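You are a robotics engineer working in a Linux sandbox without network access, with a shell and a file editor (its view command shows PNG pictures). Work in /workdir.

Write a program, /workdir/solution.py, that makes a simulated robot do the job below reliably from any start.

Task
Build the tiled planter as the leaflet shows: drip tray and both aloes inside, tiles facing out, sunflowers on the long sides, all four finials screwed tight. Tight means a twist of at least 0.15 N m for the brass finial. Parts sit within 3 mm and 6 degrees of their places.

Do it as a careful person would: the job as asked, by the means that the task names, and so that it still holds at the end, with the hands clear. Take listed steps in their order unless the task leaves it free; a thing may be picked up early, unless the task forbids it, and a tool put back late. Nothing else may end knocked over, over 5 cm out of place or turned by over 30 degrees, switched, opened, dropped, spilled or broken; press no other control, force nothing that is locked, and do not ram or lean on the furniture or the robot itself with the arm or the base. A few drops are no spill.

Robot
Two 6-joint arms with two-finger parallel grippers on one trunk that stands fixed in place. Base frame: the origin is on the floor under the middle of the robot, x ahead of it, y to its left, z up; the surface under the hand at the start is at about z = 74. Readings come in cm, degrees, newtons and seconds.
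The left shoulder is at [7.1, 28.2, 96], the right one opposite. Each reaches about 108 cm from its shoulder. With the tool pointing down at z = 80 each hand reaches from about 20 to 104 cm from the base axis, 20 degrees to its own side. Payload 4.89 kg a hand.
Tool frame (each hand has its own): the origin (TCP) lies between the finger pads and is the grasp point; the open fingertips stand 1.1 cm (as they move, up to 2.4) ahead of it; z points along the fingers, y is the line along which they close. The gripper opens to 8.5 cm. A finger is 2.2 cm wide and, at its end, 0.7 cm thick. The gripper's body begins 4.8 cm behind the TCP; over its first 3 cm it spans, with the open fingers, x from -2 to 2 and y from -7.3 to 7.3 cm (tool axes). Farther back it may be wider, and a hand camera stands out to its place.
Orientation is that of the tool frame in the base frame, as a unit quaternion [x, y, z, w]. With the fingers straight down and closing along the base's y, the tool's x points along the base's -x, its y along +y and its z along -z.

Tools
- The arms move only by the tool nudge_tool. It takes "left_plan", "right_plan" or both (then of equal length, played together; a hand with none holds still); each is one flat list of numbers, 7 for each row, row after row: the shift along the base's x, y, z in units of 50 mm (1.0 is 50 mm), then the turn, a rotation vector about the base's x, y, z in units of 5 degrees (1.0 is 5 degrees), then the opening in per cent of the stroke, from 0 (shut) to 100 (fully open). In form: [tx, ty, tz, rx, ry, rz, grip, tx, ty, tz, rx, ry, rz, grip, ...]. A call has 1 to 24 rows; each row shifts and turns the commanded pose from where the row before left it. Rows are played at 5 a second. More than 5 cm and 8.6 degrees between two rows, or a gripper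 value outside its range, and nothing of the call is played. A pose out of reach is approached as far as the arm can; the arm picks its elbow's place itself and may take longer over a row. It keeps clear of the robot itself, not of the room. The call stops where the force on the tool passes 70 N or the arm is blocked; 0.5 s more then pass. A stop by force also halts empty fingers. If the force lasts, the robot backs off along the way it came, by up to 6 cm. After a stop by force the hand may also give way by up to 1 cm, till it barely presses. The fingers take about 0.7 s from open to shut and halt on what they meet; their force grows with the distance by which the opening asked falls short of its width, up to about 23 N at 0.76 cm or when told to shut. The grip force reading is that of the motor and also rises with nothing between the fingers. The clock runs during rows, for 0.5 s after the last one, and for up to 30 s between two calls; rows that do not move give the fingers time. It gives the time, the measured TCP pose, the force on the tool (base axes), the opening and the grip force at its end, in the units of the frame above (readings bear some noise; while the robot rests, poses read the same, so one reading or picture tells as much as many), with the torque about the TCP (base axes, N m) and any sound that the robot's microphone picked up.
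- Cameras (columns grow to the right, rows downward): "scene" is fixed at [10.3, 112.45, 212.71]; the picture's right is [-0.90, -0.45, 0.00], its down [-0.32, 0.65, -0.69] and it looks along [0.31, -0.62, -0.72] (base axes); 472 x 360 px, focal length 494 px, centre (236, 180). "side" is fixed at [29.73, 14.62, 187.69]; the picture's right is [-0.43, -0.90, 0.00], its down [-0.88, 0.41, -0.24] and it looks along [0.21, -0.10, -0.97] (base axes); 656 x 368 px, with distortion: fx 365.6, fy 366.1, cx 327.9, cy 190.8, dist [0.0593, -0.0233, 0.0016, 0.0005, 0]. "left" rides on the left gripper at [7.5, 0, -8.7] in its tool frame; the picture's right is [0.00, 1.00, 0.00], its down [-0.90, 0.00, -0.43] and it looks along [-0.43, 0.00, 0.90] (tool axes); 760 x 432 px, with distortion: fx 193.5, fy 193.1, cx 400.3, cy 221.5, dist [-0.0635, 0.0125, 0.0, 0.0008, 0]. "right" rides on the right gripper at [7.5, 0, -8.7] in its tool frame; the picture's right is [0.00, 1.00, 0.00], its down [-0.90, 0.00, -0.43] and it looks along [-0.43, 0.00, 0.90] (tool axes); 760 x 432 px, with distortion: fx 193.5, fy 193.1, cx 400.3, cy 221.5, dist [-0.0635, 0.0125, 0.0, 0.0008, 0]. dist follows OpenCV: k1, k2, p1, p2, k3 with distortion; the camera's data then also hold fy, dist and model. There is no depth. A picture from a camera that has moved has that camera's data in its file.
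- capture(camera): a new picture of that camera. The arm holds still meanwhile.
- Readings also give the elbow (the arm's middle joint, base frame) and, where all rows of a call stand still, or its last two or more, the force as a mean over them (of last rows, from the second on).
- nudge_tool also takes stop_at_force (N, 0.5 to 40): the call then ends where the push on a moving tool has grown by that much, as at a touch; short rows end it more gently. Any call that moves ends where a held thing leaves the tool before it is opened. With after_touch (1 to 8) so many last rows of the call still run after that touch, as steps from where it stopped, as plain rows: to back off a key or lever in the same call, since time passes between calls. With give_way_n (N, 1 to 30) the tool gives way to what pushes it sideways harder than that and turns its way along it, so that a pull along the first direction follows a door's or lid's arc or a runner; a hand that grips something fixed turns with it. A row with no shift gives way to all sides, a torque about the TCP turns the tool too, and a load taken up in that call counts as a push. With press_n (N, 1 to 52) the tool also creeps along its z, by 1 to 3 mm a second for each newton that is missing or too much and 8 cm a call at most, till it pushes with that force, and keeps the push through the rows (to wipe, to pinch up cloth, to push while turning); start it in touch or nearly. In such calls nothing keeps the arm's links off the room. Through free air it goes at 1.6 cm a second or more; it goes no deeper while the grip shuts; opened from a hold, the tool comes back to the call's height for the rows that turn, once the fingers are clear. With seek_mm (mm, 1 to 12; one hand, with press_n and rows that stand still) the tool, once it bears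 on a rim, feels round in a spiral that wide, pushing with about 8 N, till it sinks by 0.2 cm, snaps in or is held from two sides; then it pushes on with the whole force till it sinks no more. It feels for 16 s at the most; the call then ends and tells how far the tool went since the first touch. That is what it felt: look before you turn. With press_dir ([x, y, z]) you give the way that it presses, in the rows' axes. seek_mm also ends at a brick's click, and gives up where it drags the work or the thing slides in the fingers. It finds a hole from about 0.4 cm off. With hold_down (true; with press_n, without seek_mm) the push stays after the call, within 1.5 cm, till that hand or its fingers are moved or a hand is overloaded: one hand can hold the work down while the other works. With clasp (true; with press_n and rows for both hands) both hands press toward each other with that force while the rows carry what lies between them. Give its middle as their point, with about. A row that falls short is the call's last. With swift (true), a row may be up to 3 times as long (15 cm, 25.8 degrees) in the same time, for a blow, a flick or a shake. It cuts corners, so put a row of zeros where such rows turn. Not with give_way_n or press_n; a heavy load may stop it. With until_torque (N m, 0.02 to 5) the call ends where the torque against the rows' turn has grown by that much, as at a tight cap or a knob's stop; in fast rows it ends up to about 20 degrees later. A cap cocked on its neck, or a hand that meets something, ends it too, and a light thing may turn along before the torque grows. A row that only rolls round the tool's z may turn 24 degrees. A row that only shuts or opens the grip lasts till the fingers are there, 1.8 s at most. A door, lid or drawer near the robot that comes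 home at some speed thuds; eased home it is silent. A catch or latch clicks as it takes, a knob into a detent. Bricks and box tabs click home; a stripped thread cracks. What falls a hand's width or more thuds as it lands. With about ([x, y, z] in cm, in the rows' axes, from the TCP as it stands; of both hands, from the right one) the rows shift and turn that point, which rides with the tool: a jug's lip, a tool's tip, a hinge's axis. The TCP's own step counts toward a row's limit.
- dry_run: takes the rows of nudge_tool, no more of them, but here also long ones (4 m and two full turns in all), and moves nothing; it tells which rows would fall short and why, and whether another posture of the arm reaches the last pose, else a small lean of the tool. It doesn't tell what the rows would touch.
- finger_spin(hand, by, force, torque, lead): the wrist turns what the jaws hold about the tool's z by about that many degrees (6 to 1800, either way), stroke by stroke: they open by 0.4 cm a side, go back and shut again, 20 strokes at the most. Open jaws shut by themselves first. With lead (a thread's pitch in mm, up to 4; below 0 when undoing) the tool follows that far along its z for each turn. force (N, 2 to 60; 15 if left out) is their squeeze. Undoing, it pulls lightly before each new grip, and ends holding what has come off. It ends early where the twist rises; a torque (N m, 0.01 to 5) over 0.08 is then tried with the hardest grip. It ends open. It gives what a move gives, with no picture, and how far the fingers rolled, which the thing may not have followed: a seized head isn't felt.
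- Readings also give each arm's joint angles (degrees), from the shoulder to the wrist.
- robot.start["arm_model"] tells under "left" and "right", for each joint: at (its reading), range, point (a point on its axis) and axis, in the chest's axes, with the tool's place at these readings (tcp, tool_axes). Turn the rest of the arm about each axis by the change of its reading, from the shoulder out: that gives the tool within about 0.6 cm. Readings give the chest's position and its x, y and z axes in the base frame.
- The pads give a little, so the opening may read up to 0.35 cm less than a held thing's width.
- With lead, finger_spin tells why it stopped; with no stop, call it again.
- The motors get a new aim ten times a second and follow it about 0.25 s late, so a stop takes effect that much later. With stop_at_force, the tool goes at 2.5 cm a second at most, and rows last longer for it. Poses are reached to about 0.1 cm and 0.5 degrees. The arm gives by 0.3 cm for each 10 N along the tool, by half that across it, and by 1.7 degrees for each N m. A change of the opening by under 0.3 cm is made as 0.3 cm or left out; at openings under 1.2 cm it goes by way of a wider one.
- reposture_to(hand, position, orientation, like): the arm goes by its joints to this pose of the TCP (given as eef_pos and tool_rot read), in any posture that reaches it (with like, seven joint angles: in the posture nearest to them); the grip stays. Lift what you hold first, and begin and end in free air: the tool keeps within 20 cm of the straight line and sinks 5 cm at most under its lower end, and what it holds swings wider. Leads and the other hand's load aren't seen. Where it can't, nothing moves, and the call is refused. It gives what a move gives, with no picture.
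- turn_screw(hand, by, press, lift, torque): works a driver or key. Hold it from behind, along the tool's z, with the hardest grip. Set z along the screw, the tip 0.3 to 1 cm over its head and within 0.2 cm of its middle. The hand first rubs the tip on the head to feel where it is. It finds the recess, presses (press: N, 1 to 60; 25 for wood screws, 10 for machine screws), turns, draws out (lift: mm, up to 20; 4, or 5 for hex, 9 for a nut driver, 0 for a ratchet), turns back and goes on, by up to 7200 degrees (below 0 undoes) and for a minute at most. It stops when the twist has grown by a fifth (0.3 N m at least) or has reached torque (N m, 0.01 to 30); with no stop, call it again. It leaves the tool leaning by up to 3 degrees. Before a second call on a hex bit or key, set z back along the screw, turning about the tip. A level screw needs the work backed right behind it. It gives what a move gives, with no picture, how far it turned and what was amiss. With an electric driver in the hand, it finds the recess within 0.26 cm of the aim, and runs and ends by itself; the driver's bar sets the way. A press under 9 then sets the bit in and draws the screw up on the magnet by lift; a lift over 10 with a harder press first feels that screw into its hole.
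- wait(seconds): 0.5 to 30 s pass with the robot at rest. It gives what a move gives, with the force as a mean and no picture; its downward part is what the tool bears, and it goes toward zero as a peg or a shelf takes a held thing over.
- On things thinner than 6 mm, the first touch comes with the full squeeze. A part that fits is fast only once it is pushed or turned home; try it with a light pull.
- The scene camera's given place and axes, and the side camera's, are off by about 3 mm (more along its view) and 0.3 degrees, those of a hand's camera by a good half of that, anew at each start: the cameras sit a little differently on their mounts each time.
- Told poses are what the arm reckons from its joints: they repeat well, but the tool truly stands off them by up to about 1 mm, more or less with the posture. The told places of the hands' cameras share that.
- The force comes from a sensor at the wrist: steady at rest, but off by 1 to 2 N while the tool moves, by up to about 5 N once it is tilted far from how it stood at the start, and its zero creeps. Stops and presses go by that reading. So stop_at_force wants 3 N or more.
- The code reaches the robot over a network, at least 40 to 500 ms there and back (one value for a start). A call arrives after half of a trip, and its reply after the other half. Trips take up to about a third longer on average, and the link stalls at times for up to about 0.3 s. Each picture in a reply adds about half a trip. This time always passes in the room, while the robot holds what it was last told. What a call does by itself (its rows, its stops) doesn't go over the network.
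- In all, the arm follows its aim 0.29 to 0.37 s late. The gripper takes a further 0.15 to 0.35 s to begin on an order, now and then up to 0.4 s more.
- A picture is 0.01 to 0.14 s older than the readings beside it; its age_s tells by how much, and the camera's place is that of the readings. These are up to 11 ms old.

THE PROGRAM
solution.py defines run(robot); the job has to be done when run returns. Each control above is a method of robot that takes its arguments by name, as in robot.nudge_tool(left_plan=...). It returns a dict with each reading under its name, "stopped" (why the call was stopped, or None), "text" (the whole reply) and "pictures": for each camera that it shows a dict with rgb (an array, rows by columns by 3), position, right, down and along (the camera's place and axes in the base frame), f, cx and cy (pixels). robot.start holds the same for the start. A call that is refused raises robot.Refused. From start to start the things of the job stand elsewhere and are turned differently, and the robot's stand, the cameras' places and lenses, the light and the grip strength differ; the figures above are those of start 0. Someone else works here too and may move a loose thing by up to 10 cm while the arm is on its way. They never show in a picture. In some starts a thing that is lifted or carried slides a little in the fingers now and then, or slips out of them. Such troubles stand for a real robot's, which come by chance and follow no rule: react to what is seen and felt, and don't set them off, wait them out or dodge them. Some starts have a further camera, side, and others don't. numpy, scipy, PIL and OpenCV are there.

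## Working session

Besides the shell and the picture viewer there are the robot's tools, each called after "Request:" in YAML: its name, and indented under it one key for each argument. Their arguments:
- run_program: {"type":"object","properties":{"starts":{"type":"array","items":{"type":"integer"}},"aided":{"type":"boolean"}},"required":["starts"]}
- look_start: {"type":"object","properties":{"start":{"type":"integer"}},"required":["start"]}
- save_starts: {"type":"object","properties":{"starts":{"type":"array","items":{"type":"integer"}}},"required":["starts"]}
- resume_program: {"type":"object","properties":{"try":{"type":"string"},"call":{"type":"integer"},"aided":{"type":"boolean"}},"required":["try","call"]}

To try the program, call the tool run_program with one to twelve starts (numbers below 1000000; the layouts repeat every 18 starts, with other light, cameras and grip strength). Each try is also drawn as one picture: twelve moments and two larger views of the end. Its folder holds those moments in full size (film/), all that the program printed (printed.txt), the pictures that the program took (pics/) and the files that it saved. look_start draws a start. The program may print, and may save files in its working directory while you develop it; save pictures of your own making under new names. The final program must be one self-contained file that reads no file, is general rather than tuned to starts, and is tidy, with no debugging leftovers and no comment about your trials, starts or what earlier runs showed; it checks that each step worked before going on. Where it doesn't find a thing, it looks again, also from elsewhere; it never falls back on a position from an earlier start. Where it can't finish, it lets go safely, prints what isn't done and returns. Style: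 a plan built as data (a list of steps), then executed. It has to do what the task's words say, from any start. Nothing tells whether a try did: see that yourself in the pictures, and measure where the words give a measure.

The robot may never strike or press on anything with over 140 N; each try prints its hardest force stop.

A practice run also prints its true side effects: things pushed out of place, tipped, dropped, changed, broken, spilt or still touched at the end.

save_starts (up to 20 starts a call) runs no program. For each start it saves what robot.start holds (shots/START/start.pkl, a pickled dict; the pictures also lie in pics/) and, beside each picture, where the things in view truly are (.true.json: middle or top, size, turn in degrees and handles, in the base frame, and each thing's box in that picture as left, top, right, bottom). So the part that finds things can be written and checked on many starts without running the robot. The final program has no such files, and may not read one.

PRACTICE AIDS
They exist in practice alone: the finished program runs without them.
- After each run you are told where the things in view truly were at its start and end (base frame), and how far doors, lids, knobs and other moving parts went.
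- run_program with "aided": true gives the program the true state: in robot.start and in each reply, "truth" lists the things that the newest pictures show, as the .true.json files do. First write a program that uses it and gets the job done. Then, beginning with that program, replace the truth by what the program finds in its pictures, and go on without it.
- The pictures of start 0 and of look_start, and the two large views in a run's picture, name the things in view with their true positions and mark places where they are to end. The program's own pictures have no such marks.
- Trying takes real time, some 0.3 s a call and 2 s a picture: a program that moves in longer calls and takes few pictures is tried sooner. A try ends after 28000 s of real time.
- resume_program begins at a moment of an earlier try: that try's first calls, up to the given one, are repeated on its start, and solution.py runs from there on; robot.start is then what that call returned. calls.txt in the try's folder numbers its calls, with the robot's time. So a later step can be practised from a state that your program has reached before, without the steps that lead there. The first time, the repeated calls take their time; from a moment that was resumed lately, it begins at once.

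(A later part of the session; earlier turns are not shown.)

```bash
cd /workdir; cat src/60_work.py
```

```text
# ---------------------------------------------------------------------------------------------
# Handling the parts
# ---------------------------------------------------------------------------------------------

HOVER = 1.6

# How far a built-in part may stand off its seat, and how far it is likely to: shifts and turns.
TOLERANCE = 0.3, 0.3, 0.35, 6.0, 6.0, 6.0
SEAT_PLAY = 0.12, 0.12, 0.2, 1.2, 1.2, 3.0

# A post turned by less than SQUARE, and a tray or pot off by less than CENTRED, is left alone.
SQUARE, CENTRED = 2.2, 0.1

# The finials' thread: its length, its pitch in mm, and the twist in N m that it is tightened to.
THREAD_LENGTH, THREAD_PITCH, TWIST = 0.65, 1.0, 0.22

# Shifts along a tile, shifts across it, and turns, each tried to both sides.
TILE_PROBES = [(0, 0.13, 0), (0.11, 0, 0), (0.11, 0.14, 0), (-0.11, 0.14, 0), (0, 0.28, 0),
               (0, 0, 1.4), (0, 0.44, 0)]


def probes(place, left):
    """The shifts and turns to try with a part that has stopped `left` above its place."""
    if place.kind is TILE:
        return [side * np.array(probe) for probe in TILE_PROBES for side in SIDES]
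    if place.kind is POST and left < TRAY_HEIGHT + 0.4:
        return [(*0.12 * np.sign(place.offset[:2, 3]), yaw) for yaw in (0, 8, -8)]
    return []


class Builder(Scout):
    """Carries out the steps of the plan."""

    def take(self, thing, goal, detour):
        """Picks a thing up; returns the place on its way to the goal that this grasp serves."""
        leg = None
        for _ in range(8):
            if thing.lost:
                self.search(thing)
            leg = leg or self.route(thing, goal, detour)
            if not leg.pick:
                thing.lost = not thing.seat
                raise Setback(f"there is no way to bring the {thing.name} to its place")
            arm, hand = leg.pick.arm, leg.pick.hand
            self.pending = thing, leg.pick
            note(f"take {thing.name} {show(thing.pose)} {arm.name} lean {lean_of(thing.pose @ hand):.0f} cost {leg.cost:.1f} to {show(leg.place.pose)}")  # dev
            expected = thing.pose @ hand
            hover = self.travel(arm, expected, approach_opening(leg.pick.grasp))
            if not self.refit(thing, [self.look(arm)]):
                thing.lost, leg = True, None
                continue
            off, turned_by = distances(expected, thing.pose @ hand)
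            change = max(off / 0.2, turned_by / (7 if thing.kind is FINIAL else 2.5))
            if change < 1:
                self.grasp(thing, leg.pick, hover)
                return leg.place
            if change > 2:
                leg = None
        raise Setback(f"the {thing.name} could not be located well enough")

    def grasp(self, thing, option, hover):
        arm, tool = option.arm, thing.pose @ option.hand
        arm.settle(level_with(tool, hover))
        if arm.lower(tool, 0.6, TOUCH) > 0.2:
            raise Setback(f"the fingers met something on their way to the {thing.name}")
        arm.set_grip(0.0)
        note(f"  grasp opening {arm.opening} of {option.grasp.width} err {show(inverse(tool) @ arm.pose)} F {arm.reading('ft_force')}", 2)  # dev
        if abs(arm.opening - option.grasp.width) > 0.3:
            arm.set_grip(approach_opening(option.grasp))
            thing.lost = not thing.seat
            raise Setback(f"the fingers missed the {thing.name}")
        error = inverse(arm.pose) @ tool
        arm.load, arm.grasp = thing, option.grasp
        thing.carrier, thing.seat, thing.misplaced = arm, None, False
        thing.offset = (shift(error[0, 3], 0, error[2, 3]) @ turn(y=rotation_vector(error)[1])
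                        @ inverse(option.grasp.pose))

    def check_on(self, thing, arm):
        if not self.refit(thing, [self.look(arm)]):
            thing.lost = True
            raise Setback(f"the {thing.name} is not where it was")

    def put_option(self, arm, place):
        options = self.options(place, self.terrain(), release_opening, place.entry + 2,
                               [arm.grasp], [arm])
        return next(iter(options.values()), None)

    def line_up(self, arm, place):
        """Holds the load right above a place; returns the tool's pose at the end of its way."""
        option = None
        for _ in range(5):
            option = self.put_option(arm, place) or option
            if not option:
                raise Setback(f"the {arm.load.name} can't be set down as it is held")
            alike = option.hand @ inverse(arm.grasp.pose)
            expected = place.pose @ alike @ inverse(arm.load.offset)
            self.travel(arm, expected)
            if place.carrier:
                self.check_on(place.carrier, arm)
            tool = place.pose @ alike @ inverse(arm.load.offset)
            off, turned_by = distances(expected, tool)
            if off < 0.25 and turned_by < 2:
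                arm.settle(raised(tool, place.entry + HOVER))
                return raised(tool, option.drop)
        raise Setback(f"the {arm.load.name} could not be lined up")

    def insert(self, arm, place):
        """Lowers the load into a place, feeling for the way in if it lands on an edge."""
        tool = self.line_up(arm, place)
        if not place.entry:
            arm.lower(raised(tool, -0.15), 1.5, TOUCH)
            return
        mouth = arm.aim[2, 3] - HOVER
        enough = min(0.45 * place.entry, 0.6)
        before, left = np.inf, self.sink(arm, tool, mouth)
        while enough < left < before - 0.2 and not probes(place, left):
            arm.play([arm.aim] * 3, press_n=6, seek_mm=3, press_dir=[0, 0, -1])
            note(f"  seek {arm.link.readings['stopped']} lateral {(arm.pose - tool)[:3, 3].round(2)}")  # dev
            before, left = left, self.sink(arm, tool, mouth)
        origin = tool if place.kind is TILE else arm.aim
        for x, y, yaw in probes(place, left):
            if left > enough:
                beside = place.pose @ placed(x, y, 0, yaw) @ inverse(place.pose) @ origin
                arm.glide(raised(arm.aim, 0.7))
                arm.glide(level_with(beside, arm.aim), 0.1, stop_at_force=PUSH)
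                note(f"  probe {x} {y} {yaw}", 2)  # dev
                left = self.sink(arm, tool, mouth)
                if abs(yaw) > SQUARE:
                    arm.glide(level_with(origin, arm.aim), stop_at_force=PUSH)
        if left > max(enough, min(0.4 * place.entry, 2.5)):
            raise Setback(f"the {arm.load.name} does not go in")

    def sink(self, arm, tool, mouth):
        """Lowers the load gently past the mouth and then firmly on; returns the height left."""
        inside = max(tool[2, 3], mouth - 0.45)
        if arm.aim[2, 3] > inside + 0.3:
            arm.lower(raised(arm.aim, inside - arm.aim[2, 3]), 1.2, TOUCH)
        if arm.aim[2, 3] < inside + 0.2:
            arm.lower(raised(arm.aim, tool[2, 3] - arm.aim[2, 3] - 0.15), 0.6, PUSH)
        self.check_grip(arm)
        left = arm.pose[2, 3] - tool[2, 3]
        note(f"  insert {arm.load.name} left {left:.2f} lateral {(arm.pose - tool)[:2, 3].round(2)} F {arm.reading('ft_force')} {_dev_truth(arm.load)}", 1 if left > 0.3 else 2)  # dev
        return left

    def release(self, arm, place):
        arm.set_grip(release_opening(arm.grasp))
        thing, arm.load, self.pending = arm.load, None, None
        thing.carrier, thing.seat = place.seat and self.base, place.seat
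        thing.pose = place.pose
        thing.last_hold = Option(0, arm, arm.grasp, inverse(place.pose) @ arm.aim, 0)

    def bring(self, thing, goal, detour=False):
        """Moves a thing till it is held at a goal, and returns the arm that holds it there."""
        for _ in range(4):
            place = self.take(thing, goal, detour)
            arm = thing.carrier
            self.insert(arm, place)
            if place is goal:
                return arm
            self.release(arm, place)
            if detour:
                return None
        raise Setback(f"the {thing.name} could not be brought to its place")

    def set_down(self, arm):
        """Puts whatever a hand holds on a free place."""
        thing = arm.load
        here = Place(thing.kind, placed(*thing.pose[:2, 3], TABLE, yaw_of(thing.pose)))
        if thing is self.base:
            arm.lower(raised(arm.aim, -2.0), 2.0, PUSH)
            self.release(arm, here)
            return
        stations = itertools.islice(self.stations(thing, here, self.terrain()), 200)
        place = next((place for place in stations if self.put_option(arm, place)), None)
        if not place:
            raise Setback(f"there is no room to put the {thing.name} down")
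        self.insert(arm, place)
        thing.lost = not self.refit(thing, self.leave(arm, place))

    def recover(self):
        """Notes the grasp that has failed, empties the hands, and finds what is lost."""
        if self.pending:
            (thing, option), self.pending = self.pending, None
            thing.failures.append(option)
        for arm in self.arms:
            if arm.load:
                self.set_down(arm)
        for thing in self.things:
            if thing.lost:
                self.search(thing)

    def place_of(self, seat):
        return Place(seat.kind, seat.pose, self.base, seat.entry, seat.drop, seat.lean, seat)

    def prepare_site(self):
        """Clears a place that the hands can reach, and slides the base there."""
        self.reserved = self.site()
        site = Place(BASE, self.reserved[-1])
        for thing in self.standing([self.base]):
            if thing.kind.grasps and self.intrudes(thing, self.reserved):
                goal = self.place_of(next(seat for seat in SEATS if seat.kind is thing.kind))
                goal.carrier = site
                self.bring(thing, goal, detour=True)
        if np.linalg.norm(site.corners - self.base.corners, axis=1).max() > 1:
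            self.take(self.base, site, False)
            arm = self.base.carrier
            sweep = self.sweep(self.base.pose, site.pose, 20)
            tools = [raised(pose, SLIDE_HEIGHT) @ inverse(self.base.offset) for pose in sweep]
            self.move(arm, arm.path(arm.aim, tools[0], 0.2)[1:])
            self.move(arm, tools)
            arm.lower(raised(arm.aim, -SLIDE_HEIGHT), SLIDE_HEIGHT, PUSH)
            self.release(arm, site)
            self.fly(arm, raised(arm.aim, 8), STROKE)
            self.base.lost = not self.refit_base([self.look(arm)])
            if self.base.lost or np.linalg.norm(self.base.middle - site.middle) > 1.0:
                raise Setback("the base did not arrive at its site")
        self.reserved = [self.base.pose]

    def supply(self, seat):
        """The loose part that is easiest to bring to a seat."""
        if seat.motif:
            self.read_tiles()
        place = self.place_of(seat)
        loose = [thing for thing in self.of_kind(seat.kind)
                 if thing.seat is None and thing.motif == seat.motif]
        return min(loose, key=lambda thing: min(self.direct(thing, place).cost, 40)
                   + np.linalg.norm(thing.middle - place.middle) / 20)

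    def occupant(self, seat):
        return next((thing for thing in self.things if thing.seat is seat), None)

    def fit_part(self, seat):
        if not self.reserved:
            self.prepare_site()
        thing, place, views = self.occupant(seat), self.place_of(seat), []
        if thing and thing.misplaced:
            self.bring(thing, place, detour=True)
        if not self.occupant(seat):
            thing = self.supply(seat)
            views = self.leave(self.bring(thing, place), place)
        self.confirm(thing, views)
        if seat.kind in (TRAY, ALOE):
            self.centre(thing)

    def centre(self, thing):
        """Nudges a part that has play in its seat to the middle, holding it as it was put there."""
        place = self.place_of(thing.seat)
        for _ in range(3):
            sides = [self.misfit(thing, self.look_from(thing.middle, yaw_of(thing.pose) + side))
                     for side in (90, 180, 270, 0)]
            errors = [error for error in sides if error is not None]
            x, y, _, _, _, yaw = np.median(errors or [np.zeros(6)], axis=0)
            note(f"  centre {thing.name} {x:.2f} {y:.2f} {yaw:.1f} of {len(errors)}", 2)  # dev
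            if np.hypot(x, y) < CENTRED and abs(yaw) < SQUARE / 3:
                return
            hold, arm = thing.last_hold, thing.last_hold.arm
            hover = self.travel(arm, thing.pose @ hold.hand, release_opening(hold.grasp))
            self.check_on(self.base, arm)
            self.grasp(thing, hold, hover)
            tool = place.pose @ inverse(placed(x, y, 0, yaw)) @ hold.hand
            arm.glide(raised(arm.aim, 0.2))
            arm.settle(raised(tool, 0.2))
            arm.lower(raised(tool, -0.1), 0.3, TOUCH)
            self.release(arm, place)
        self.confirm(thing, [])

    def leave(self, arm, place):
        """Lets a part go in its place, and returns a view of it from just above."""
        self.release(arm, place)
        self.fly(arm, raised(arm.aim, 2), max(arm.grip, 5.0))
        return [self.look(arm)]

    def square_posts(self):
        """Pinches straight the posts that the tiles have turned on their rods."""
        for post in self.of_kind(POST):
            place = Place(POST, post.seat.pose, self.base, seat=post.seat)
            options = self.options(place, self.terrain([post]), approach_opening, 4, SQUARING)
            for option in sorted(options.values(), key=lambda option: option.cost)[:1] * 3:
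                arm = option.arm
                hover = self.travel(arm, place.pose @ option.hand, approach_opening(option.grasp))
                error = self.misfit(post, [self.look(arm)])
                if error is None or abs(error[5]) < SQUARE:
                    break
                note(f"square post {show(post.offset)} by {error[5]:.1f} cost {option.cost:.1f}")  # dev
                self.grasp(post, option, hover)
                self.release(arm, place)
            else:
                self.confirm(post, [])

    def screw_on(self, seat):
        start = self.place_of(seat._replace(pose=raised(seat.pose, THREAD_LENGTH)))
        finial, views = self.occupant(seat), []
        if finial and finial.misplaced:
            self.unscrew(finial, start)
        if not self.occupant(seat):
            finial = self.supply(seat)
            arm = self.bring(finial, start)
            tight = "torque asked for" in self.spin(arm, 1)
            if _CFG.get("twist"): note("TWIST " + str(arm.command("finger_spin", hand=arm.name, by=90, force=15, lead=1.0, torque=0.15)) + arm.link.readings["text"][-400:])  # dev
            views = self.leave(arm, self.place_of(seat))
            finial.misplaced = not tight
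            if _CFG.pop("unscrew", 0): finial.misplaced = True  # dev
        self.confirm(finial, views)
        if finial.misplaced:
            raise Setback("the finial did not come tight")

    def spin(self, arm, sense):
        """Turns the finial in a hand down or up its thread, and returns why that ended."""
        torque = TWIST if sense > 0 else 3 * TWIST
        for _ in range(6):
            stopped = arm.command("finger_spin", hand=arm.name, by=720 * sense, force=15,
                                  lead=THREAD_PITCH * sense, torque=torque)
            note(f"  spin {stopped} z {arm.pose[2, 3] - self.base.pose[2, 3]:.2f}")  # dev
            if stopped:
                break
        return stopped or ""

    def unscrew(self, finial, start):
        """Takes a finial off its rod again, and sets it down."""
        place = self.place_of(finial.seat)
        self.take(finial, start, False)
        arm = finial.carrier
        self.spin(arm, -1)
        arm.set_grip(0.0)
        self.check_grip(arm)
        if arm.glide(raised(arm.aim, 0.8), 0.15, stop_at_force=TOUCH):
            self.release(arm, place)
            finial.misplaced = True
            raise Setback("the finial does not come off")
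        self.set_down(arm)

    def misfit(self, thing, views):
        """How a built-in part stands off its seat, as a shift and a turn; None if it isn't seen."""
        if not self.refit_base(views, thing):
            return None
        seated, results = thing.offset, []
        axes = shift(*apply(seated, thing.shape.middle))
        for height in (0.0, 0.6, 1.2, 2.0):
            thing.offset = raised(seated, height)
            freedom = Freedom([thing], "offset", SEAT_PLAY, raised(axes, height))
            fit = Fit([(thing, view) for view in views], [freedom], neighbours(thing, self.things),
                      (6, 3, 2))
            results.append((fit.score - 0.04 * bool(height), thing.offset))
        score, offset = max(results, key=lambda result: result[0])
        error, thing.offset = inverse(axes) @ offset @ inverse(seated) @ axes, seated
        note(f"  misfit {thing.name} {show(error)} score {[round(float(r[0]), 2) for r in results]} support {fit.support:.0f} {_dev_truth(thing)}", 2)  # dev
        return np.r_[error[:3, 3], rotation_vector(error)] if score > FAIR_FIT else None

    def confirm(self, thing, views):
        """Checks in new pictures, from more sides if need be, that a part sits in its seat."""
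        seat = thing.seat
        outward = apply(turn(z=yaw_of(self.base.pose)), seat.pose[:3, 3] * (1, 4, 0) - 0.1 * X)
        heading = yaw_of(thing.pose) - 90 if seat.motif else np.degrees(np.arctan2(*outward[1::-1]))
        for aside in (0, 50, -50, 180):
            if aside or seat.motif or not views:
                views += self.look_from(thing.middle, heading + aside)
            error = self.misfit(thing, views)
            if error is not None and seat.motif:
                shares, seen = paint_shares(thing.pose, views, neighbours(thing, self.things))
                note(f"  paint {shares.round(2)} seen {seen:.2f}", 2)  # dev
                if seen > 0.7 and dict(zip(MOTIFS, shares))[seat.motif] < 0.12:
                    thing.motif, thing.misplaced = None, True
                    raise Setback(f"the tile does not show a {seat.motif}")
            if error is not None and (abs(error) < TOLERANCE).all():
                return
        if error is None:
            thing.lost = self.refit_base(views, thing)
            self.base.lost = not thing.lost
            raise Setback(f"the {thing.name} is not to be seen in its place")
        thing.offset, thing.misplaced = shift(*error[:3]) @ thing.offset, True
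        raise Setback(f"the {thing.name} does not sit right")

    def stand_clear(self):
        for arm in self.arms:
            self.fly(arm, arm.home)

    def give_up(self):
        """Sets down what the hands hold, if need be right where they are, and stands clear."""
        for arm in self.arms:
            with contextlib.suppress(*TROUBLES):
                if arm.load:
                    self.set_down(arm)
            with contextlib.suppress(*TROUBLES):
                if arm.load:
                    arm.lower(raised(arm.aim, TABLE - arm.load.corners[:, 2].min()), 2.0, TOUCH)
                    self.release(arm, Place(arm.load.kind, arm.load.pose))
        with contextlib.suppress(*TROUBLES):
            if self.tabletop:
                self.stand_clear()
```

```bash
cd /workdir; cat src/50_planning.py src/70_plan.py
```

```text
# ---------------------------------------------------------------------------------------------
# Planning: the hands come and go from above, so a map of heights tells what is in their way
# ---------------------------------------------------------------------------------------------

MAX_LEAN = 57.0
MARGIN_COSTS = {0.05: 6.0, 0.2: 3.0, 0.5: 1.2, 1.0: 0.0}
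TRAVEL_MARGIN, SLIP_ROOM, CRUISE = 1.5, 1.0, 14.0
PICK_RISE = 9.0
SLIDE_HEIGHT = 0.6


def approach_opening(grasp):
    return round(min(grasp.width + max(1.7, 0.4 * grasp.width), STROKE), 1)


def release_opening(grasp):
    return round(np.clip(1.19 * grasp.width, 1.3, STROKE), 1)


def taut(values):
    """A string drawn tight over the values."""
    values = np.array(values, float)
    for _ in range(len(values) ** 2):
        values[1:-1] = np.maximum(values[1:-1], (values[:-2] + values[2:]) / 2)
    return values


class Terrain:
    """The heights of some bodies and of the table's clutter."""

    STEP = CELL / 2

    def __init__(self, tabletop, bodies):
        self.origin, self.wall = tabletop.origin, tabletop.wall
        self.heights = tabletop.clutter.repeat(2, 0).repeat(2, 1)
        self.widened = {}
        for body in bodies:
            for solid in body.shape.solids:
                self._add(solid, body.pose)

    def cells(self, points, pool=1):
        cells = ((points[..., :2] - self.origin) / self.STEP + 0.5).astype(int)
        return np.moveaxis(np.clip(cells, 0, np.subtract(self.heights.shape, 1)) // pool, -1, 0)

    def _add(self, solid, pose):
        corners = self.cells(apply(pose, solid.corners))
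        rows, columns = (np.arange(min(cells), max(cells) + 1) for cells in corners)
        planes = solid.planes @ inverse(pose)
        slopes = np.where(abs(planes[:, 2]) < 1e-3, 1e-3, planes[:, 2])
        spots = self.origin + lattice(rows, columns) * self.STEP
        levels = -(spots @ planes[:, :2].T + planes[:, 3]) / slopes
        top = levels[:, slopes > 0].min(1)
        top[top < levels[:, slopes < 0].max(1)] = 0
        patch = self.heights[rows[0]:rows[-1] + 1, columns[0]:columns[-1] + 1]
        patch[:] = np.maximum(patch, top.reshape(patch.shape))

    def shortfall(self, points, margin):
        """How much higher each row of points must be to keep a margin from everything."""
        pool = max(1, int(margin))
        if margin not in self.widened:
            size = 2 * int(round(margin / self.STEP / pool)) + 1
            coarse = ndimage.maximum_filter(self.heights, pool, origin=-(pool // 2))[::pool, ::pool]
            wide = cv2.dilate(coarse, cv2.getStructuringElement(cv2.MORPH_ELLIPSE, (size, size)))
            self.widened[margin] = np.maximum(wide + 0.7 * min(margin, 1.5), TABLE + 0.06)
        return (self.widened[margin][tuple(self.cells(points, pool))] - points[..., 2]).max(-1)

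    def hindrance(self, posture, tools):
        """For an arm's links and its hand's housing: the shortfall, and the reach into the wall."""
        housing = apply_each(tools, HOUSING.skin[::4])
        shortfall = np.maximum(self.shortfall(posture.links - LINK_RADIUS * UP, LINK_RADIUS),
                               self.shortfall(housing - 0.5 * UP, TRAVEL_MARGIN))
        rightmost = np.minimum(posture.links[..., 1].min(1) - LINK_RADIUS,
                               housing[..., 1].min(1) - 4)
        return shortfall, self.wall - rightmost

    def is_free(self, shape, poses, margin):
        """Whether a shape has room on the table at each of some poses."""
        points = apply_each(np.array(poses), shape.skin)
        points[..., 2] = TABLE + 0.1
        return self.shortfall(points, margin) < 0


class Place(Body):
    """Where a thing is to go. It is guided over the last `entry` of its way down, it is let go at
    a height within the range `drop`, as the hand has room, and the hand leans by `lean` at most."""

    def __init__(self, kind, pose, carrier=None, entry=0.0, drop=(0, 0), lean=MAX_LEAN, seat=None):
        super().__init__(kind.shape, pose, carrier)
        self.kind, self.entry, self.drop, self.lean, self.seat = kind, entry, drop, lean, seat


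# How an arm can hold a thing at some pose: `hand` is the tool's pose in the thing's axes.
Option = namedtuple("Option", "cost arm grasp hand drop")

# One pick and place.
Leg = namedtuple("Leg", "cost pick place")


class Planner:
    """Knows where the things are, and works out how to move them."""

    def __init__(self, arms):
        self.arms = arms
        self.things = []
        self.tabletop = None
        self.overview = {}
        self.reserved = []
        self.pending = None

    def of_kind(self, kind):
        return [thing for thing in self.things if thing.kind is kind]

    @property
    def base(self):
        return self.of_kind(BASE)[0]

    def standing(self, without=()):
        loads = [arm.load for arm in self.arms]
        return [thing for thing in self.things if thing not in without and thing not in loads]

    def riders(self, carrier):
        return [thing for thing in self.things if thing.carrier is carrier]

    def terrain(self, without=()):
        return Terrain(self.tabletop, self.standing(without))

    def other(self, arm):
        return next(other for other in self.arms if other is not arm)

    def comfort(self, arm, tools, terrain, rise):
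        """The cost of an arm's posture at tool poses and up to `rise` above, inf if impossible."""
        low, high = arm.posture(tools), arm.posture(raised(tools, rise))
        shortfall, overhang = terrain.hindrance(low, tools)
        idle = self.other(arm)
        parked = np.vstack([idle.posture(idle.home).links[0], apply(idle.home, HOUSING.skin[::40]),
                            apply(idle.home, gripper(STROKE).corners),
                            idle.shoulder + lattice([10], [0, 14 * idle.side], [-5, 5, 15])])
        apart = cKDTree(parked).query(high.links)[0].min(1)
        cost = (np.maximum(high.stretch - 76, 0) / 2 + np.maximum(24 - apart, 0) / 3
                + (low.roll / 130) ** 2)
        usable = low.possible & high.possible & (shortfall < 0) & (overhang < 0) & (apart > 14)
        return np.where(usable, cost, np.inf)

    def options(self, place, terrain, opening, rise, grasps=None, arms=None):
        """The best way for each arm and each grasp to hold a thing at a place."""
        options, (least, most) = {}, place.drop
        for number, grasp in enumerate(grasps or place.kind.grasps):
            hands = np.array(place.kind.turns) @ grasp.pose
            hands = hands[lean_of(place.pose @ hands) < place.lean]
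            if not len(hands) or (place.seat and grasp.rough):
                continue
            tools = place.pose @ hands
            comforts = {arm: self.comfort(arm, tools, terrain, rise) for arm in arms or self.arms}
            usable = np.isfinite(np.min(list(comforts.values()), axis=0))
            points = apply_each(tools[usable], gripper(opening(grasp)).skin)
            costs, drops = np.full(len(tools), np.inf), np.zeros(len(tools))
            for margin, penalty in MARGIN_COSTS.items():
                drop = np.full(len(tools), np.inf)
                drop[usable] = np.maximum(terrain.shortfall(points, margin), least)
                cost = np.where(drop <= most, penalty + 4 * (drop - least), np.inf)
                drops[cost < costs] = drop[cost < costs]
                costs = np.minimum(costs, cost)
            costs += grasp.cost + lean_of(tools) / 15 + 2 * np.maximum(-tools[:, 2, 0], 0)
            for arm, comfort in comforts.items():
                best = np.argmin(costs + comfort)
                if np.isfinite(costs[best] + comfort[best]):
                    options[arm, number] = Option(costs[best] + comfort[best], arm, grasp,
                                                  hands[best], drops[best])
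        return options

    def picks(self, thing, terrain):
        """The ways to pick a thing up; those that have failed, and their arms, count as worse."""
        options = self.options(Place(thing.kind, thing.pose), terrain, approach_opening, PICK_RISE)
        return {key: option._replace(cost=option.cost + sum(
            1.5 + 4 * (failed.grasp is option.grasp) for failed in thing.failures
            if failed.arm is option.arm)) for key, option in options.items()}

    def stations(self, thing, goal, terrain):
        """Free places to set a thing down on its way to a goal, the handiest first."""
        kind = thing.kind
        upright = stance_of(thing).pose[2, 2] > 0.9
        stances = [stance for stance in kind.stances[:2] if stance.pose[2, 2] > 0.9 or not upright]
        if kind is TILE:
            stances = stances[1:]
            yield from self.empty_slots(thing)
        spots = lattice(np.arange(42, 96, 2.0), np.arange(-52, 54, 2.0), [TABLE + 0.1])
        crowding = sum(terrain.shortfall(spots[:, None], margin) > 0 for margin in (4.0, 6.0, 9.0))
        effort = (0.5 * np.linalg.norm(spots - thing.middle, axis=1) + 9 * crowding
                  + 0.5 * np.linalg.norm(spots - goal.middle, axis=1))
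        effort[terrain.shortfall(spots[:, None], 3.0) > 0] = np.inf
        effort[self.tabletop.room(spots) < 4] = np.inf
        while np.isfinite(effort).any():
            spot = spots[effort.argmin()]
            effort[np.linalg.norm(spots - spot, axis=1) < 5] = np.inf
            for stance in stances:
                for yaw in np.arange(0, max(stance.period, 1), 90):
                    place = Place(kind, resting(*spot[:2], yaw_of(goal.pose) + yaw, stance))
                    if (self.tabletop.room(place.corners).min() > 2
                            and terrain.is_free(kind.shape, [place.pose], 2.0)[0]
                            and not self.intrudes(place, self.reserved)):
                        yield place

    def empty_slots(self, tile):
        for rack in self.of_kind(RACK):
            for x in SLOTS:
                for yaw in (90, -90):
                    place = Place(TILE, placed(x, 0, RACK_FLOOR, yaw), rack, entry=1.8)
                    if all(np.linalg.norm(other.middle - place.middle) > 2.5
                           for other in self.of_kind(TILE) if other is not tile):
                        yield place

    @staticmethod
    def join(picks, place, puts):
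        """The cheapest leg to a place, given the options at both ends."""
        legs = [Leg(pick.cost + puts[key].cost, pick, place)
                for key, pick in picks.items() if key in puts]
        return min(legs, key=lambda leg: leg.cost, default=Leg(np.inf, None, place))

    @staticmethod
    def sweep(start, goal, count=9):
        """The poses of a thing that slides evenly from start to goal."""
        way, twist = goal[:3, 3] - start[:3, 3], rotation_vector(goal @ inverse(start))
        return [shift(*share * way) @ about(start[:3, 3], turn(*share * twist)) @ start
                for share in np.linspace(0, 1, count)]

    def direct(self, thing, goal):
        terrain = self.terrain([thing])
        puts = self.options(goal, terrain, release_opening, goal.entry + 2)
        return self.join(self.picks(thing, terrain), goal, puts)

    def route(self, thing, goal, detour=False):
        """The first leg of the way to a goal; with `detour` the way must lead over a station."""
        terrain = self.terrain([thing])
        picks = self.picks(thing, terrain)
        puts = self.options(goal, terrain, release_opening, goal.entry + 2)
        direct = self.join(picks, goal, puts)
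        if not picks or not puts or (direct.pick and not detour) or thing is self.base:
            return direct
        firsts, lasts, routes = [], [], []
        for count, station in enumerate(itertools.islice(self.stations(thing, goal, terrain), 120)):
            options = self.options(station, terrain, approach_opening, PICK_RISE)
            first = self.join(picks, station, options)
            last = self.join(options, goal, puts)
            firsts += [(first, options)] if first.pick else []
            lasts += [(station, options, last.cost)] if last.pick else []
            if first.pick and last.pick:
                routes.append(first._replace(cost=first.cost + last.cost + 0.05 * count))
            if len(routes) > 3:
                break
        for rank, (first, options) in enumerate([] if routes else firsts[:30]):
            for station, others, cost in lasts[:10]:
                between = self.join(options, station, others)
                routes.append(first._replace(cost=first.cost + between.cost + cost + 0.1 * rank))
        return min((leg for leg in routes if np.isfinite(leg.cost)), key=lambda leg: leg.cost,
                   default=Leg(np.inf, None, goal))

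    @staticmethod
    def gaps(body, poses):
        """How far a body is, seen from above, from the base at each of some poses."""
        hull = cv2.convexHull(np.float32(body.corners[:, :2]))[:, 0]
        hull = cv2.approxPolyDP(hull, 0.15, True)[:, 0]
        rim = np.vstack([np.linspace(a, b, 2 + int(np.linalg.norm(b - a) / 1.5))
                         for a, b in zip(hull, np.roll(hull, 1, 0))])
        poses = np.reshape(poses, (-1, 4, 4))
        local = (rim - poses[:, None, :2, 3]) @ poses[:, :2, :2]
        beyond = abs(local) - BASE.shape.corners[:, :2].max(0)
        return np.linalg.norm(np.maximum(beyond, 0), axis=-1).min(1)

    def intrudes(self, body, sweep):
        """Whether a body is in the way of the base, which slides along `sweep` to be built on."""
        gaps = self.gaps(body, sweep)
        return len(gaps) and (gaps.min() < 0.9 or gaps[-1] < (6.0 if body.kind is FINIAL else 1.3))

    def site(self):
        """Where to build: the hand by the rack must reach all rods, and the other the middle."""
        base, rack = self.base, self.of_kind(RACK)[0]
        near, far = sorted(self.arms, key=lambda arm: np.linalg.norm(arm.shoulder - rack.middle))
        steps = lattice(*[np.arange(-24, 24.1, 1.5)] * 2, np.arange(-90, 91, 10))
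        poses = np.tile(np.eye(4), (len(steps), 1, 1))
        yaws = steps[:, 2:] + yaw_of(base.pose)
        poses[:, :3, :3] = Rotation.from_euler("z", yaws, degrees=True).as_matrix()
        poses[:, :3, 3] = np.r_[base.pose[:2, 3], TABLE] + steps * (1, 1, 0)
        rods = np.array([(x, y, ROD_TOP + POST_HEIGHT + 1) for x, y in RODS])
        usable = ((near.slack(apply_each(poses, rods)).min(1) > 0.5)
                  & (far.slack(poses[:, :3, 3] + 20 * UP) > 0.5)
                  & (self.tabletop.room(apply_each(poses, BASE.shape.corners[:8])).min(1) > 2))
        for thing in self.of_kind(RACK) + self.of_kind(LEAFLET):
            usable[usable] = self.gaps(thing, poses[usable]) > 1.3
        efforts = np.hypot(*steps.T[:2]) + abs(steps[:, 2]) / 12 + 8 * steps.any(1)
        movable = [thing for thing in self.things
                   if thing.kind not in (BASE, RACK, LEAFLET, TILE)]
        prices = {thing: (4 if thing.kind is FINIAL else 7 + thing.shape.radius)
                  if self.picks(thing, self.terrain([thing])) else 100 for thing in movable}
        for thing in movable:
            efforts[usable] += prices[thing] * (self.gaps(thing, poses[usable]) < 1.3) * 0.99
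        best = np.inf, [base.pose]
        for index in np.flatnonzero(usable)[np.argsort(efforts[usable])][:400]:
            sweep = self.sweep(base.pose, poses[index])
            cost = (np.hypot(*steps[index, :2]) + abs(steps[index, 2]) / 12 + 8 * steps[index].any()
                    + sum(prices.get(thing, np.inf) for thing in self.standing([base])
                          if self.intrudes(thing, sweep)))
            best = min(best, (cost, sweep), key=lambda entry: entry[0])
            if efforts[index] > best[0]:
                break
        note(f"site {show(base.pose)} -> {show(best[1][-1])} cost {best[0]:.1f}")  # dev
        return best[1]

    def way(self, arm, goal, terrain, opening):
        """Poses from above where the arm is to above a goal, clear of everything. Away from its
        ends the way also clears any part that may have been moved since it was seen."""
        tools = arm.path(arm.aim, goal, 1.5)
        ends = np.linalg.norm(tools[:, None, :2, 3] - tools[[0, -1], :2, 3], axis=-1).min(1)
        floor = TABLE + np.minimum(TRAVEL_MARGIN + 1.2 * ends, CRUISE)
        points = np.vstack([gripper(round(max(width, arm.opening * bool(arm.load)), 1)).skin[::2]
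                            for width in (arm.opening, opening)])
        if arm.load:
            load = apply(arm.load.offset, arm.load.shape.skin)
            points = np.vstack([points, load, load - SLIP_ROOM * goal[2, :3]])
        points = np.vstack([points, [0, 0, fingertip(opening)]])
        for window in (3, 1, 1, 1):
            posture = arm.posture(tools)
            shortfall, overhang = terrain.hindrance(posture, tools)
            off_wall = taut(np.maximum(overhang, 0))[:, None] * Y
            drawn_in = taut(np.maximum(posture.stretch - MAX_STRETCH, 0))[:, None] * posture.ahead
            tools[1:-1, :3, 3] += (off_wall - drawn_in)[1:-1]
            moved = apply_each(tools, points)
            shortfall = np.max([shortfall, terrain.shortfall(moved, TRAVEL_MARGIN),
                                TABLE + TRAVEL_MARGIN - moved[..., 2].min(1)], axis=0)
            needed = np.maximum(ndimage.maximum_filter1d(tools[:, 2, 3] + shortfall, window),
                                tools[:, 2, 3] + floor - moved[..., 2].min(1))
            tools[:, 2, 3] = taut(np.maximum(needed, tools[:, 2, 3]))
        return tools
# ---------------------------------------------------------------------------------------------
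# The plan
# ---------------------------------------------------------------------------------------------

FRAME_SEAT = PLATE_TOP + POST_HEIGHT
FINIAL_SEAT = FRAME_SEAT + FRAME_HEIGHT

# A part's place in the base's axes; the last four fields are those of a Place.
Seat = namedtuple("Seat", "kind pose entry drop lean motif", defaults=((0, 0), MAX_LEAN, None))


def tile_seat(x, y, yaw, motif):
    """The fingers hold a tile by its edges, so they let it go above the rods."""
    return Seat(TILE, placed(x, y, SILL_TOP, yaw), FRAME_SEAT - SILL_TOP, (4.0, 4.8), 25, motif)


SEATS = [
    Seat(TRAY, shift(z=PLATE_TOP), SILL_TOP - PLATE_TOP),
    *[Seat(ALOE, shift(4.6 * side, 0, PLATE_TOP + TRAY_FLOOR), 1.25) for side in SIDES],
    *[Seat(POST, shift(x, y, PLATE_TOP), (ROD_TOP if x else MIDDLE_ROD_TOP) - PLATE_TOP, (0, 2.5))
      for x, y in RODS],
    *[tile_seat(i * ROD_X / 2, j * ROD_Y, 90 + 90 * j, "sunflower") for j in SIDES for i in SIDES],
    *[tile_seat(side * ROD_X, 0, 90 * side, "daisy") for side in SIDES],
    Seat(FRAME, shift(z=FRAME_SEAT), ROD_TOP - FRAME_SEAT, (0, 0.4)),
    *[Seat(FINIAL, shift(x, y, FINIAL_SEAT), ROD_TOP - FINIAL_SEAT - THREAD_LENGTH, lean=8)
      for x, y in CORNER_RODS],
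]

Step = namedtuple("Step", "name action arguments", defaults=((),))


def part_steps(kind, motif=None):
    name = f"{motif} {kind.name}" if motif else kind.name
    verb, action = ("screw on", Builder.screw_on) if kind is FINIAL else ("fit", Builder.fit_part)
    seats = [seat for seat in SEATS if seat.kind is kind and seat.motif == motif]
    return [Step(f"{verb} {name} {number} of {len(seats)}", action, (seat,))
            for number, seat in enumerate(seats, 1)]


PLAN = [
    Step("find the parts", Builder.find_parts),
    Step("calibrate the cameras", Builder.calibrate),
    Step("tell the tiles apart", Builder.read_tiles),
    Step("stand the base within reach", Builder.prepare_site),
    *part_steps(TRAY),
    *part_steps(ALOE),
    *part_steps(POST),
    *part_steps(TILE, "sunflower"),
    Step("square the posts for the end tiles", Builder.square_posts),
    *part_steps(TILE, "daisy"),
    Step("square the posts for the frame", Builder.square_posts),
    *part_steps(FRAME),
    *part_steps(FINIAL),
    Step("stand clear", Builder.stand_clear),
]
ATTEMPTS = 10


def carry_out(builder, step):
    for _ in range(ATTEMPTS):
        try:
            builder.recover()
            step.action(builder, *step.arguments)
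            return True
        except TROUBLES as trouble:
            print(f"{step.name}: {trouble}"[:140])
            note(f"SETBACK {step.name}: {trouble} {'' if isinstance(trouble, Setback) else traceback.format_exc()}", 9)  # dev
    return False


def run(robot):
    link = Link(robot)
    if "resume" in _CFG: link.readings = pickle.load(open("/workdir/runs/%s/step%02d.pkl" % _CFG["resume"], "rb"))["read"]  # dev
    builder = Builder([Arm(link, name) for name in ("left", "right")])
    first = _dev_resume(builder)  # dev
    for number, step in enumerate(PLAN):
        if number < first: continue  # dev
        if not _dev_step(builder, number, step): return  # dev
        if not carry_out(builder, step):
            builder.give_up()
            print(f"Not done: '{step.name}' and the {len(PLAN) - number - 1} steps after it.")
            return
    print("The planter is built.")
```

```bash
cd /workdir; for s in 67 76; do echo "--- $s"; grep -n "== 2[01]" runs/022_start$s/log.txt; awk '/== 21/{p=1} p' runs/022_start$s/log.txt | cut -c1-220 | head -40; done
```

```text
--- 67
769:[1212 c530 p113] == 20 square the posts for the frame t1068.7 cpu 91 mem 167
805:[1264 c556 p120] == 21 fit frame 1 of 1 t1125.5 cpu 94 mem 167
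[1264 c556 p120] == 21 fit frame 1 of 1 t1125.5 cpu 94 mem 167
[1264 c556 p120] take frame [82.2, -46.04, 74.0][0.0, 0.0, 173.4] right lean 23 cost 9.7 to [67.68, -5.03, 84.03][0.0, 0.0, 146.8]
[1268 c557 p120]     right nudge [] t1131.7 [82.52, -43.53, 78.61][107.2, -120.5, 21.9] o3.77 F[-0.8, -0.2, -0.6] M[-0.03, -0.1, 0.04]   
[1269 c558 p121]   refit frame [82.29, -46.01, 74.0][0.0, 0.0, 173.4] moved [-0.09, -0.04, 0.0][0.0, 0.0, -0.0] score 0.56 [] 
[1269 c558 p121]   refit frame [82.29, -46.01, 74.0][0.0, 0.0, 173.4] moved [-0.09, -0.04, 0.0][0.0, 0.0, -0.0] score 0.56 [] 
[1269 c559 p121]     right nudge ['stop_'] t1133.0 [82.6, -43.48, 78.62][107.2, -120.6, 22.1] o3.77 F[-0.9, -0.6, -0.7] M[0.02, -0.12, 0.05]   
[1270 c560 p121]     right nudge ['stop_'] t1134.0 [82.66, -43.36, 78.72][107.2, -120.6, 22.1] o3.77 F[-0.7, -1.0, -0.6] M[0.05, -0.12, 0.02]   
[1271 c561 p121]     right nudge ['stop_'] t1135.1 [82.66, -43.36, 78.72][107.2, -120.6, 22.1] o3.77 F[-0.7, -0.6, -0.8] M[-0.02, -0.11, 0.02]   
[1272 c562 p121]     right nudge ['stop_'] t1137.4 [82.6, -43.41, 76.85][107.2, -120.6, 22.1] o3.77 F[-0.4, -0.7, -0.6] M[0.02, -0.07, 0.0]   
[1273 c563 p121]     right nudge [] t1138.8 [82.6, -43.41, 76.85][107.5, -120.6, 21.4] o2.18 F[-0.3, -0.3, -0.5] M[-0.01, -0.17, 0.04]   
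[1273 c563 p121]   grasp opening 2.18 of 2.2 err [0.03, -0.01, 0.03][-0.1, -0.3, -0.0] F [-0.3 -0.3 -0.5]
[1275 c564 p121]     right nudge [] t1140.2 [82.59, -43.44, 79.39][107.5, -120.8, 21.3] o2.18 F[-0.1, -0.4, -2.5] M[-0.02, -0.04, -0.02]   
[1279 c565 p121]     right nudge [] t1145.7 [69.89, -15.3, 93.96][-99.8, -126.4, -19.5] o2.18 F[-0.3, -0.8, -1.7] M[0.1, -0.04, -0.02]   
[1282 c566 p121]     right nudge [] t1147.9 [66.19, -7.12, 93.65][-146.2, -79.9, -29.7] o2.18 F[0.7, -0.1, -0.6] M[-0.01, 0.12, 0.03]   
[1283 c567 p122]   base [67.53, -5.1, 74.0][0.0, 0.0, 147.0] moved [0.09, 0.15, 0.0][0.0, 0.0, 0.2] score 0.71 support 335 TRUTH d[-0.27, -0.1, 0.05] yaw -0 tilt 0/0
[1285 c568 p122]     right nudge ['stop_'] t1150.3 [66.03, -7.25, 90.72][-146.7, -79.3, -29.6] o2.18 F[0.2, -0.1, -0.4] M[-0.03, 0.07, 0.02]   
[1286 c569 p122]     right nudge ['stop_'] t1151.3 [66.03, -7.25, 90.71][-146.7, -79.3, -29.6] o2.18 F[0.2, 0.1, -0.5] M[-0.04, 0.06, 0.02]   
[1287 c570 p122]     right nudge ['stop_'] t1152.4 [66.06, -7.35, 90.77][-146.2, -79.9, -29.6] o2.18 F[0.3, 0.3, -0.7] M[-0.07, 0.07, -0.01]   
[1291 c571 p122]     right nudge ['stop_'] t1155.1 [66.11, -7.33, 89.15][-146.1, -80.0, -29.6] o2.18 F[0.7, 0.2, 0.4] M[-0.04, -0.02, 0.06] stopped in row 11 (right hand): the force on the tool changed by as much as was 
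[1291 c571 p122]   insert frame left 2.27 lateral [ 0.01 -0.03] F [0.7 0.2 0.4] 
[1306 c572 p122]     right nudge ['press', 'seek_', 'press'] t1160.1 [66.29, -7.26, 88.01][-146.5, -79.3, -29.1] o2.18 F[-0.3, 0.1, 1.4] M[0.03, -0.16, -0.01] stopped in row 4 (right hand): it sank and bears again, or is
[1306 c572 p122]   seek stopped in row 4 (right hand): it sank and bears again, or is held from two sides; the commanded pose is now the measured one lateral [0.19 0.04 1.13]
[1311 c573 p122]     right nudge ['stop_'] t1161.7 [66.33, -7.23, 87.42][-146.4, -79.7, -29.8] o2.26 F[0.0, 0.3, 1.4] M[-0.16, -0.09, 0.02] stopped in row 5 (right hand): the force on the tool changed by as much as was a
[1311 c573 p122]   insert frame left 0.54 lateral [0.23 0.07] F [0.  0.3 1.4] 
[1314 c574 p122]     right nudge [] t1163.4 [66.35, -7.24, 87.42][-146.0, -79.4, -29.2] o2.63 F[0.0, 0.4, 0.7] M[-0.06, 0.05, -0.01]   
[1314 c575 p122]     right nudge [] t1164.8 [66.32, -7.24, 91.77][-146.0, -79.4, -29.2] o2.63 F[0.1, 0.3, 0.2] M[-0.03, 0.05, -0.01]   
[1315 c576 p122]     right nudge [] t1166.1 [66.32, -7.24, 91.77][-146.0, -79.4, -29.2] o5.03 F[0.1, 0.3, -0.1] M[-0.01, 0.05, -0.02]   
[1317 c577 p123]   base [67.57, -5.1, 74.0][0.0, 0.0, 147.0] moved [-0.03, -0.03, 0.0][0.0, 0.0, 0.0] score 0.65 support 155 TRUTH d[-0.23, -0.1, 0.05] yaw 0 tilt 0/0
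[1317 c577 p123]   misfit frame [-0.02, 0.01, 0.79][-0.3, 3.5, -0.6] score [0.54, 0.69, 0.69, 0.51] support 412 
[1321 c578 p123]     right nudge [] t1172.1 [69.21, -6.51, 92.28][56.7, -161.0, 4.8] o8.51 F[-0.7, -0.7, -0.9] M[0.07, -0.09, 0.0]   
[1325 c579 p123]     right nudge [] t1176.7 [71.49, -5.95, 92.3][178.8, -20.7, -0.2] o8.51 F[-0.8, -0.3, -0.2] M[0.04, -0.11, 0.0]   
[1326 c580 p124]   base [67.59, -5.09, 74.0][0.0, 0.0, 146.9] moved [-0.02, -0.02, 0.0][0.0, 0.0, -0.1] score 0.56 support 346 TRUTH d[-0.21, -0.09, 0.05] yaw -0 tilt 0/0
[1326 c580 p124]   misfit frame [-0.01, -0.01, 0.78][-0.1, 3.4, -0.3] score [0.71, 0.67, 0.67, 0.44] support 787 
[1329 c581 p124]     right nudge [] t1180.5 [68.05, -9.04, 91.26][-134.2, 119.5, -0.2] o8.51 F[-0.1, -0.3, 0.0] M[0.04, -0.03, -0.01]   
[1330 c582 p125]   base [67.62, -5.07, 74.0][0.0, 0.0, 147.0] moved [-0.01, -0.03, 0.0][0.0, 0.0, 0.2] score 0.53 support 751 TRUTH d[-0.18, -0.07, 0.05] yaw 0 tilt 0/0
[1330 c582 p125]   misfit frame [-0.01, 0.02, 0.8][-0.0, 3.4, -0.5] score [0.74, 0.7, 0.7, 0.44] support 1138 
[1335 c583 p125]     right nudge [] t1186.6 [64.31, -2.83, 91.28][51.2, 172.3, -0.2] o8.51 F[0.1, -0.7, -0.2] M[0.11, -0.01, -0.01]   
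[1337 c584 p126]   base [67.61, -5.07, 74.0][0.0, 0.0, 147.0] moved [0.01, 0.01, 0.0][0.0, 0.0, 0.0] score 0.57 support 1136 TRUTH d[-0.19, -0.07, 0.05] yaw 0 tilt 0/0
[1337 c584 p126]   misfit frame [-0.0, 0.01, 0.79][-0.1, 3.5, -0.5] score [0.71, 0.67, 0.67, 0.63] support 1521 
[1337 c584 p126] SETBACK fit frame 1 of 1: the frame does not sit right 
--- 76
650:[1010 c451 p101] == 20 square the posts for the frame t950.9 cpu 47 mem 167
684:[1052 c475 p108] == 21 fit frame 1 of 1 t999.8 cpu 50 mem 167
[1052 c475 p108] == 21 fit frame 1 of 1 t999.8 cpu 50 mem 167
[1053 c475 p108] take frame [90.74, -43.28, 74.0][0.0, 0.0, 40.7] right lean 28 cost 10.8 to [76.19, 5.19, 84.03][0.0, 0.0, 87.6]
[1054 c476 p108]     left nudge [] t1001.9 [80.76, 5.01, 90.77][-129.5, -124.5, 0.4] o4.13 F[0.2, -0.8, -0.8] M[0.12, 0.03, -0.03]   
[1057 c477 p108]     left nudge [] t1006.7 [45.94, 42.87, 107.98][0.2, 179.9, -0.2] o4.13 F[0.8, -0.4, -0.3] M[0.07, 0.09, -0.01]   
[1060 c478 p108]     right nudge [] t1011.6 [88.93, -41.12, 78.66][63.9, 139.9, -15.5] o3.84 F[0.7, 2.5, -1.3] M[-0.38, 0.03, -0.17]   
[1061 c479 p109]   refit frame [90.73, -43.22, 74.0][0.0, 0.0, 40.8] moved [0.03, 0.05, 0.0][0.0, 0.0, 0.1] score 0.44 [] 
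[1061 c479 p109]   refit frame [90.73, -43.22, 74.0][0.0, 0.0, 40.8] moved [0.03, 0.05, 0.0][0.0, 0.0, 0.1] score 0.44 [] 
[1062 c480 p109]     right nudge ['stop_'] t1013.2 [88.87, -41.05, 78.68][63.7, 139.8, -16.2] o3.84 F[1.9, 2.5, -1.3] M[-0.35, 0.19, -0.23]   
[1063 c481 p109]     right nudge ['stop_'] t1014.4 [88.87, -41.07, 78.69][63.7, 139.8, -16.2] o3.84 F[1.6, 2.7, -1.2] M[-0.36, 0.16, -0.22]   
[1064 c482 p109]     right nudge ['stop_'] t1015.6 [88.87, -41.06, 78.69][64.2, 139.7, -15.8] o3.84 F[1.3, 2.4, -1.7] M[-0.36, 0.09, -0.19]   
[1065 c483 p109]     right nudge ['stop_'] t1018.0 [88.85, -41.07, 76.89][64.2, 139.7, -15.8] o3.84 F[0.9, 3.1, -1.0] M[-0.42, 0.07, -0.19]   
[1067 c484 p109]     right nudge [] t1019.6 [88.85, -41.06, 76.89][64.2, 139.7, -15.8] o2.21 F[1.1, 3.4, -0.9] M[-0.46, 0.12, -0.19]   
[1067 c484 p109]   grasp opening 2.21 of 2.2 err [-0.05, -0.01, -0.01][-0.0, 0.0, 0.1] F [ 1.1  3.4 -0.9]
[1068 c485 p109]     right nudge [] t1021.1 [88.83, -41.07, 79.41][64.2, 139.8, -15.9] o2.21 F[0.9, 2.7, -2.8] M[-0.38, 0.04, -0.17]   
[1072 c486 p109]     right nudge [] t1025.7 [73.38, 5.41, 93.64][3.3, 152.0, -0.8] o2.21 F[1.8, 2.4, -2.5] M[-0.29, 0.13, -0.18]   
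[1073 c487 p110]   base [76.08, 5.09, 74.0][0.0, 0.0, 87.6] moved [-0.1, 0.1, 0.0][0.0, 0.0, -0.1] score 0.67 support 915 TRUTH d[-0.22, -0.01, 0.05] yaw -0 tilt 0/0
[1075 c488 p110]     right nudge ['stop_'] t1028.4 [73.28, 5.22, 90.75][3.3, 152.0, -0.8] o2.21 F[1.8, 3.1, -2.7] M[-0.38, 0.14, -0.23]   
[1079 c489 p110]     right nudge ['stop_'] t1031.3 [73.23, 5.22, 89.19][3.4, 151.8, -0.8] o2.21 F[1.4, 3.0, -1.6] M[-0.18, 0.06, -0.19] stopped in row 12 (right hand): the force on the tool changed by as much as was aske
[1079 c489 p110]   insert frame left 2.27 lateral [0.01 0.01] F [ 1.4  3.  -1.6] 
[1095 c490 p110]     right nudge ['press', 'seek_', 'press'] t1036.9 [73.37, 5.19, 87.43][3.9, 150.7, 0.0] o2.24 F[1.7, 2.6, 0.0] M[-0.15, -0.09, -0.25] stopped in row 4 (right hand): it sank and bears again, or is held 
[1095 c490 p110]   seek stopped in row 4 (right hand): it sank and bears again, or is held from two sides; the commanded pose is now the measured one lateral [ 0.15 -0.02  0.51]
[1100 c491 p110]     right nudge ['stop_'] t1038.8 [73.37, 5.19, 87.42][3.9, 150.7, 0.0] o2.24 F[2.4, 3.1, -0.1] M[-0.36, 0.12, -0.25] stopped in row 6 (right hand): the force on the tool changed by as much as was asked 
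[1100 c491 p110]   insert frame left 0.50 lateral [ 0.15 -0.02] F [ 2.4  3.1 -0.1] 
[1102 c492 p110]     right nudge [] t1040.3 [73.37, 5.19, 87.42][3.9, 150.7, 0.0] o2.64 F[1.7, 3.5, -1.3] M[-0.43, 0.11, -0.27]   
[1103 c493 p110]     right nudge [] t1042.0 [73.4, 5.21, 91.64][3.9, 150.7, 0.0] o2.64 F[1.4, 2.7, -1.8] M[-0.32, 0.04, -0.22]   
[1105 c494 p110]     right nudge [] t1044.0 [73.4, 5.21, 91.65][3.9, 150.7, 0.0] o5.04 F[1.2, 2.5, -1.9] M[-0.3, 0.02, -0.21]   
[1106 c495 p111]   base [76.1, 5.11, 74.0][0.0, 0.0, 87.6] moved [0.02, -0.01, 0.0][0.0, 0.0, 0.1] score 0.59 support 630 TRUTH d[-0.2, 0.01, 0.05] yaw -0 tilt 0/0
[1106 c495 p111]   misfit frame [-0.03, 0.08, 0.76][0.3, -3.6, 0.2] score [0.34, 0.65, 0.31, 0.36] support 457 
[1110 c496 p111]     right nudge [] t1050.2 [79.08, 2.37, 92.15][167.7, -64.7, 0.2] o8.51 F[-0.1, 1.6, -1.2] M[-0.24, -0.01, -0.01]   
[1111 c497 p112]   base [76.13, 5.09, 74.0][0.0, 0.0, 87.8] moved [-0.01, -0.03, 0.0][0.0, 0.0, 0.1] score 0.57 support 1007 TRUTH d[-0.17, -0.01, 0.05] yaw -0 tilt 0/0
[1112 c497 p112]   misfit frame [-0.04, 0.04, 0.72][0.0, -3.7, 0.2] score [0.41, 0.58, 0.47, 0.32] support 816 
[1115 c498 p112]     right nudge [] t1055.1 [72.98, 2.63, 91.16][57.9, -170.3, -0.0] o8.51 F[0.3, 1.4, -1.2] M[-0.18, 0.04, -0.01]   
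[1117 c499 p113]   base [76.14, 5.09, 74.0][0.0, 0.0, 87.7] moved [-0.01, -0.01, 0.0][0.0, 0.0, -0.0] score 0.54 support 1405 TRUTH d[-0.16, -0.01, 0.05] yaw -0 tilt 0/0
[1117 c499 p113]   misfit frame [-0.02, 0.01, 0.74][-0.1, -3.6, 0.3] score [0.51, 0.59, 0.59, 0.33] support 1166 
[1121 c500 p113]     right nudge [] t1061.5 [76.36, 9.05, 91.14][130.0, 124.4, -0.2] o8.51 F[-0.2, 0.8, -1.3] M[-0.12, 0.0, -0.01]   
[1123 c501 p114]   base [76.14, 5.07, 74.0][0.0, 0.0, 87.7] moved [-0.01, -0.01, 0.0][0.0, 0.0, -0.0] score 0.54 support 1763 TRUTH d[-0.16, -0.03, 0.05] yaw -0 tilt 0/0
[1123 c501 p114]   misfit frame [-0.0, -0.01, 0.74][-0.2, -3.6, 0.1] score [0.63, 0.59, 0.59, 0.3] support 1562 
[1123 c501 p114] SETBACK fit frame 1 of 1: the frame does not sit right 
[1123 c501 p114] SETBACK fit frame 1 of 1: there is no way to bring the frame to its place 
[1123 c501 p114] SETBACK fit frame 1 of 1: there is no way to bring the frame to its place 
```

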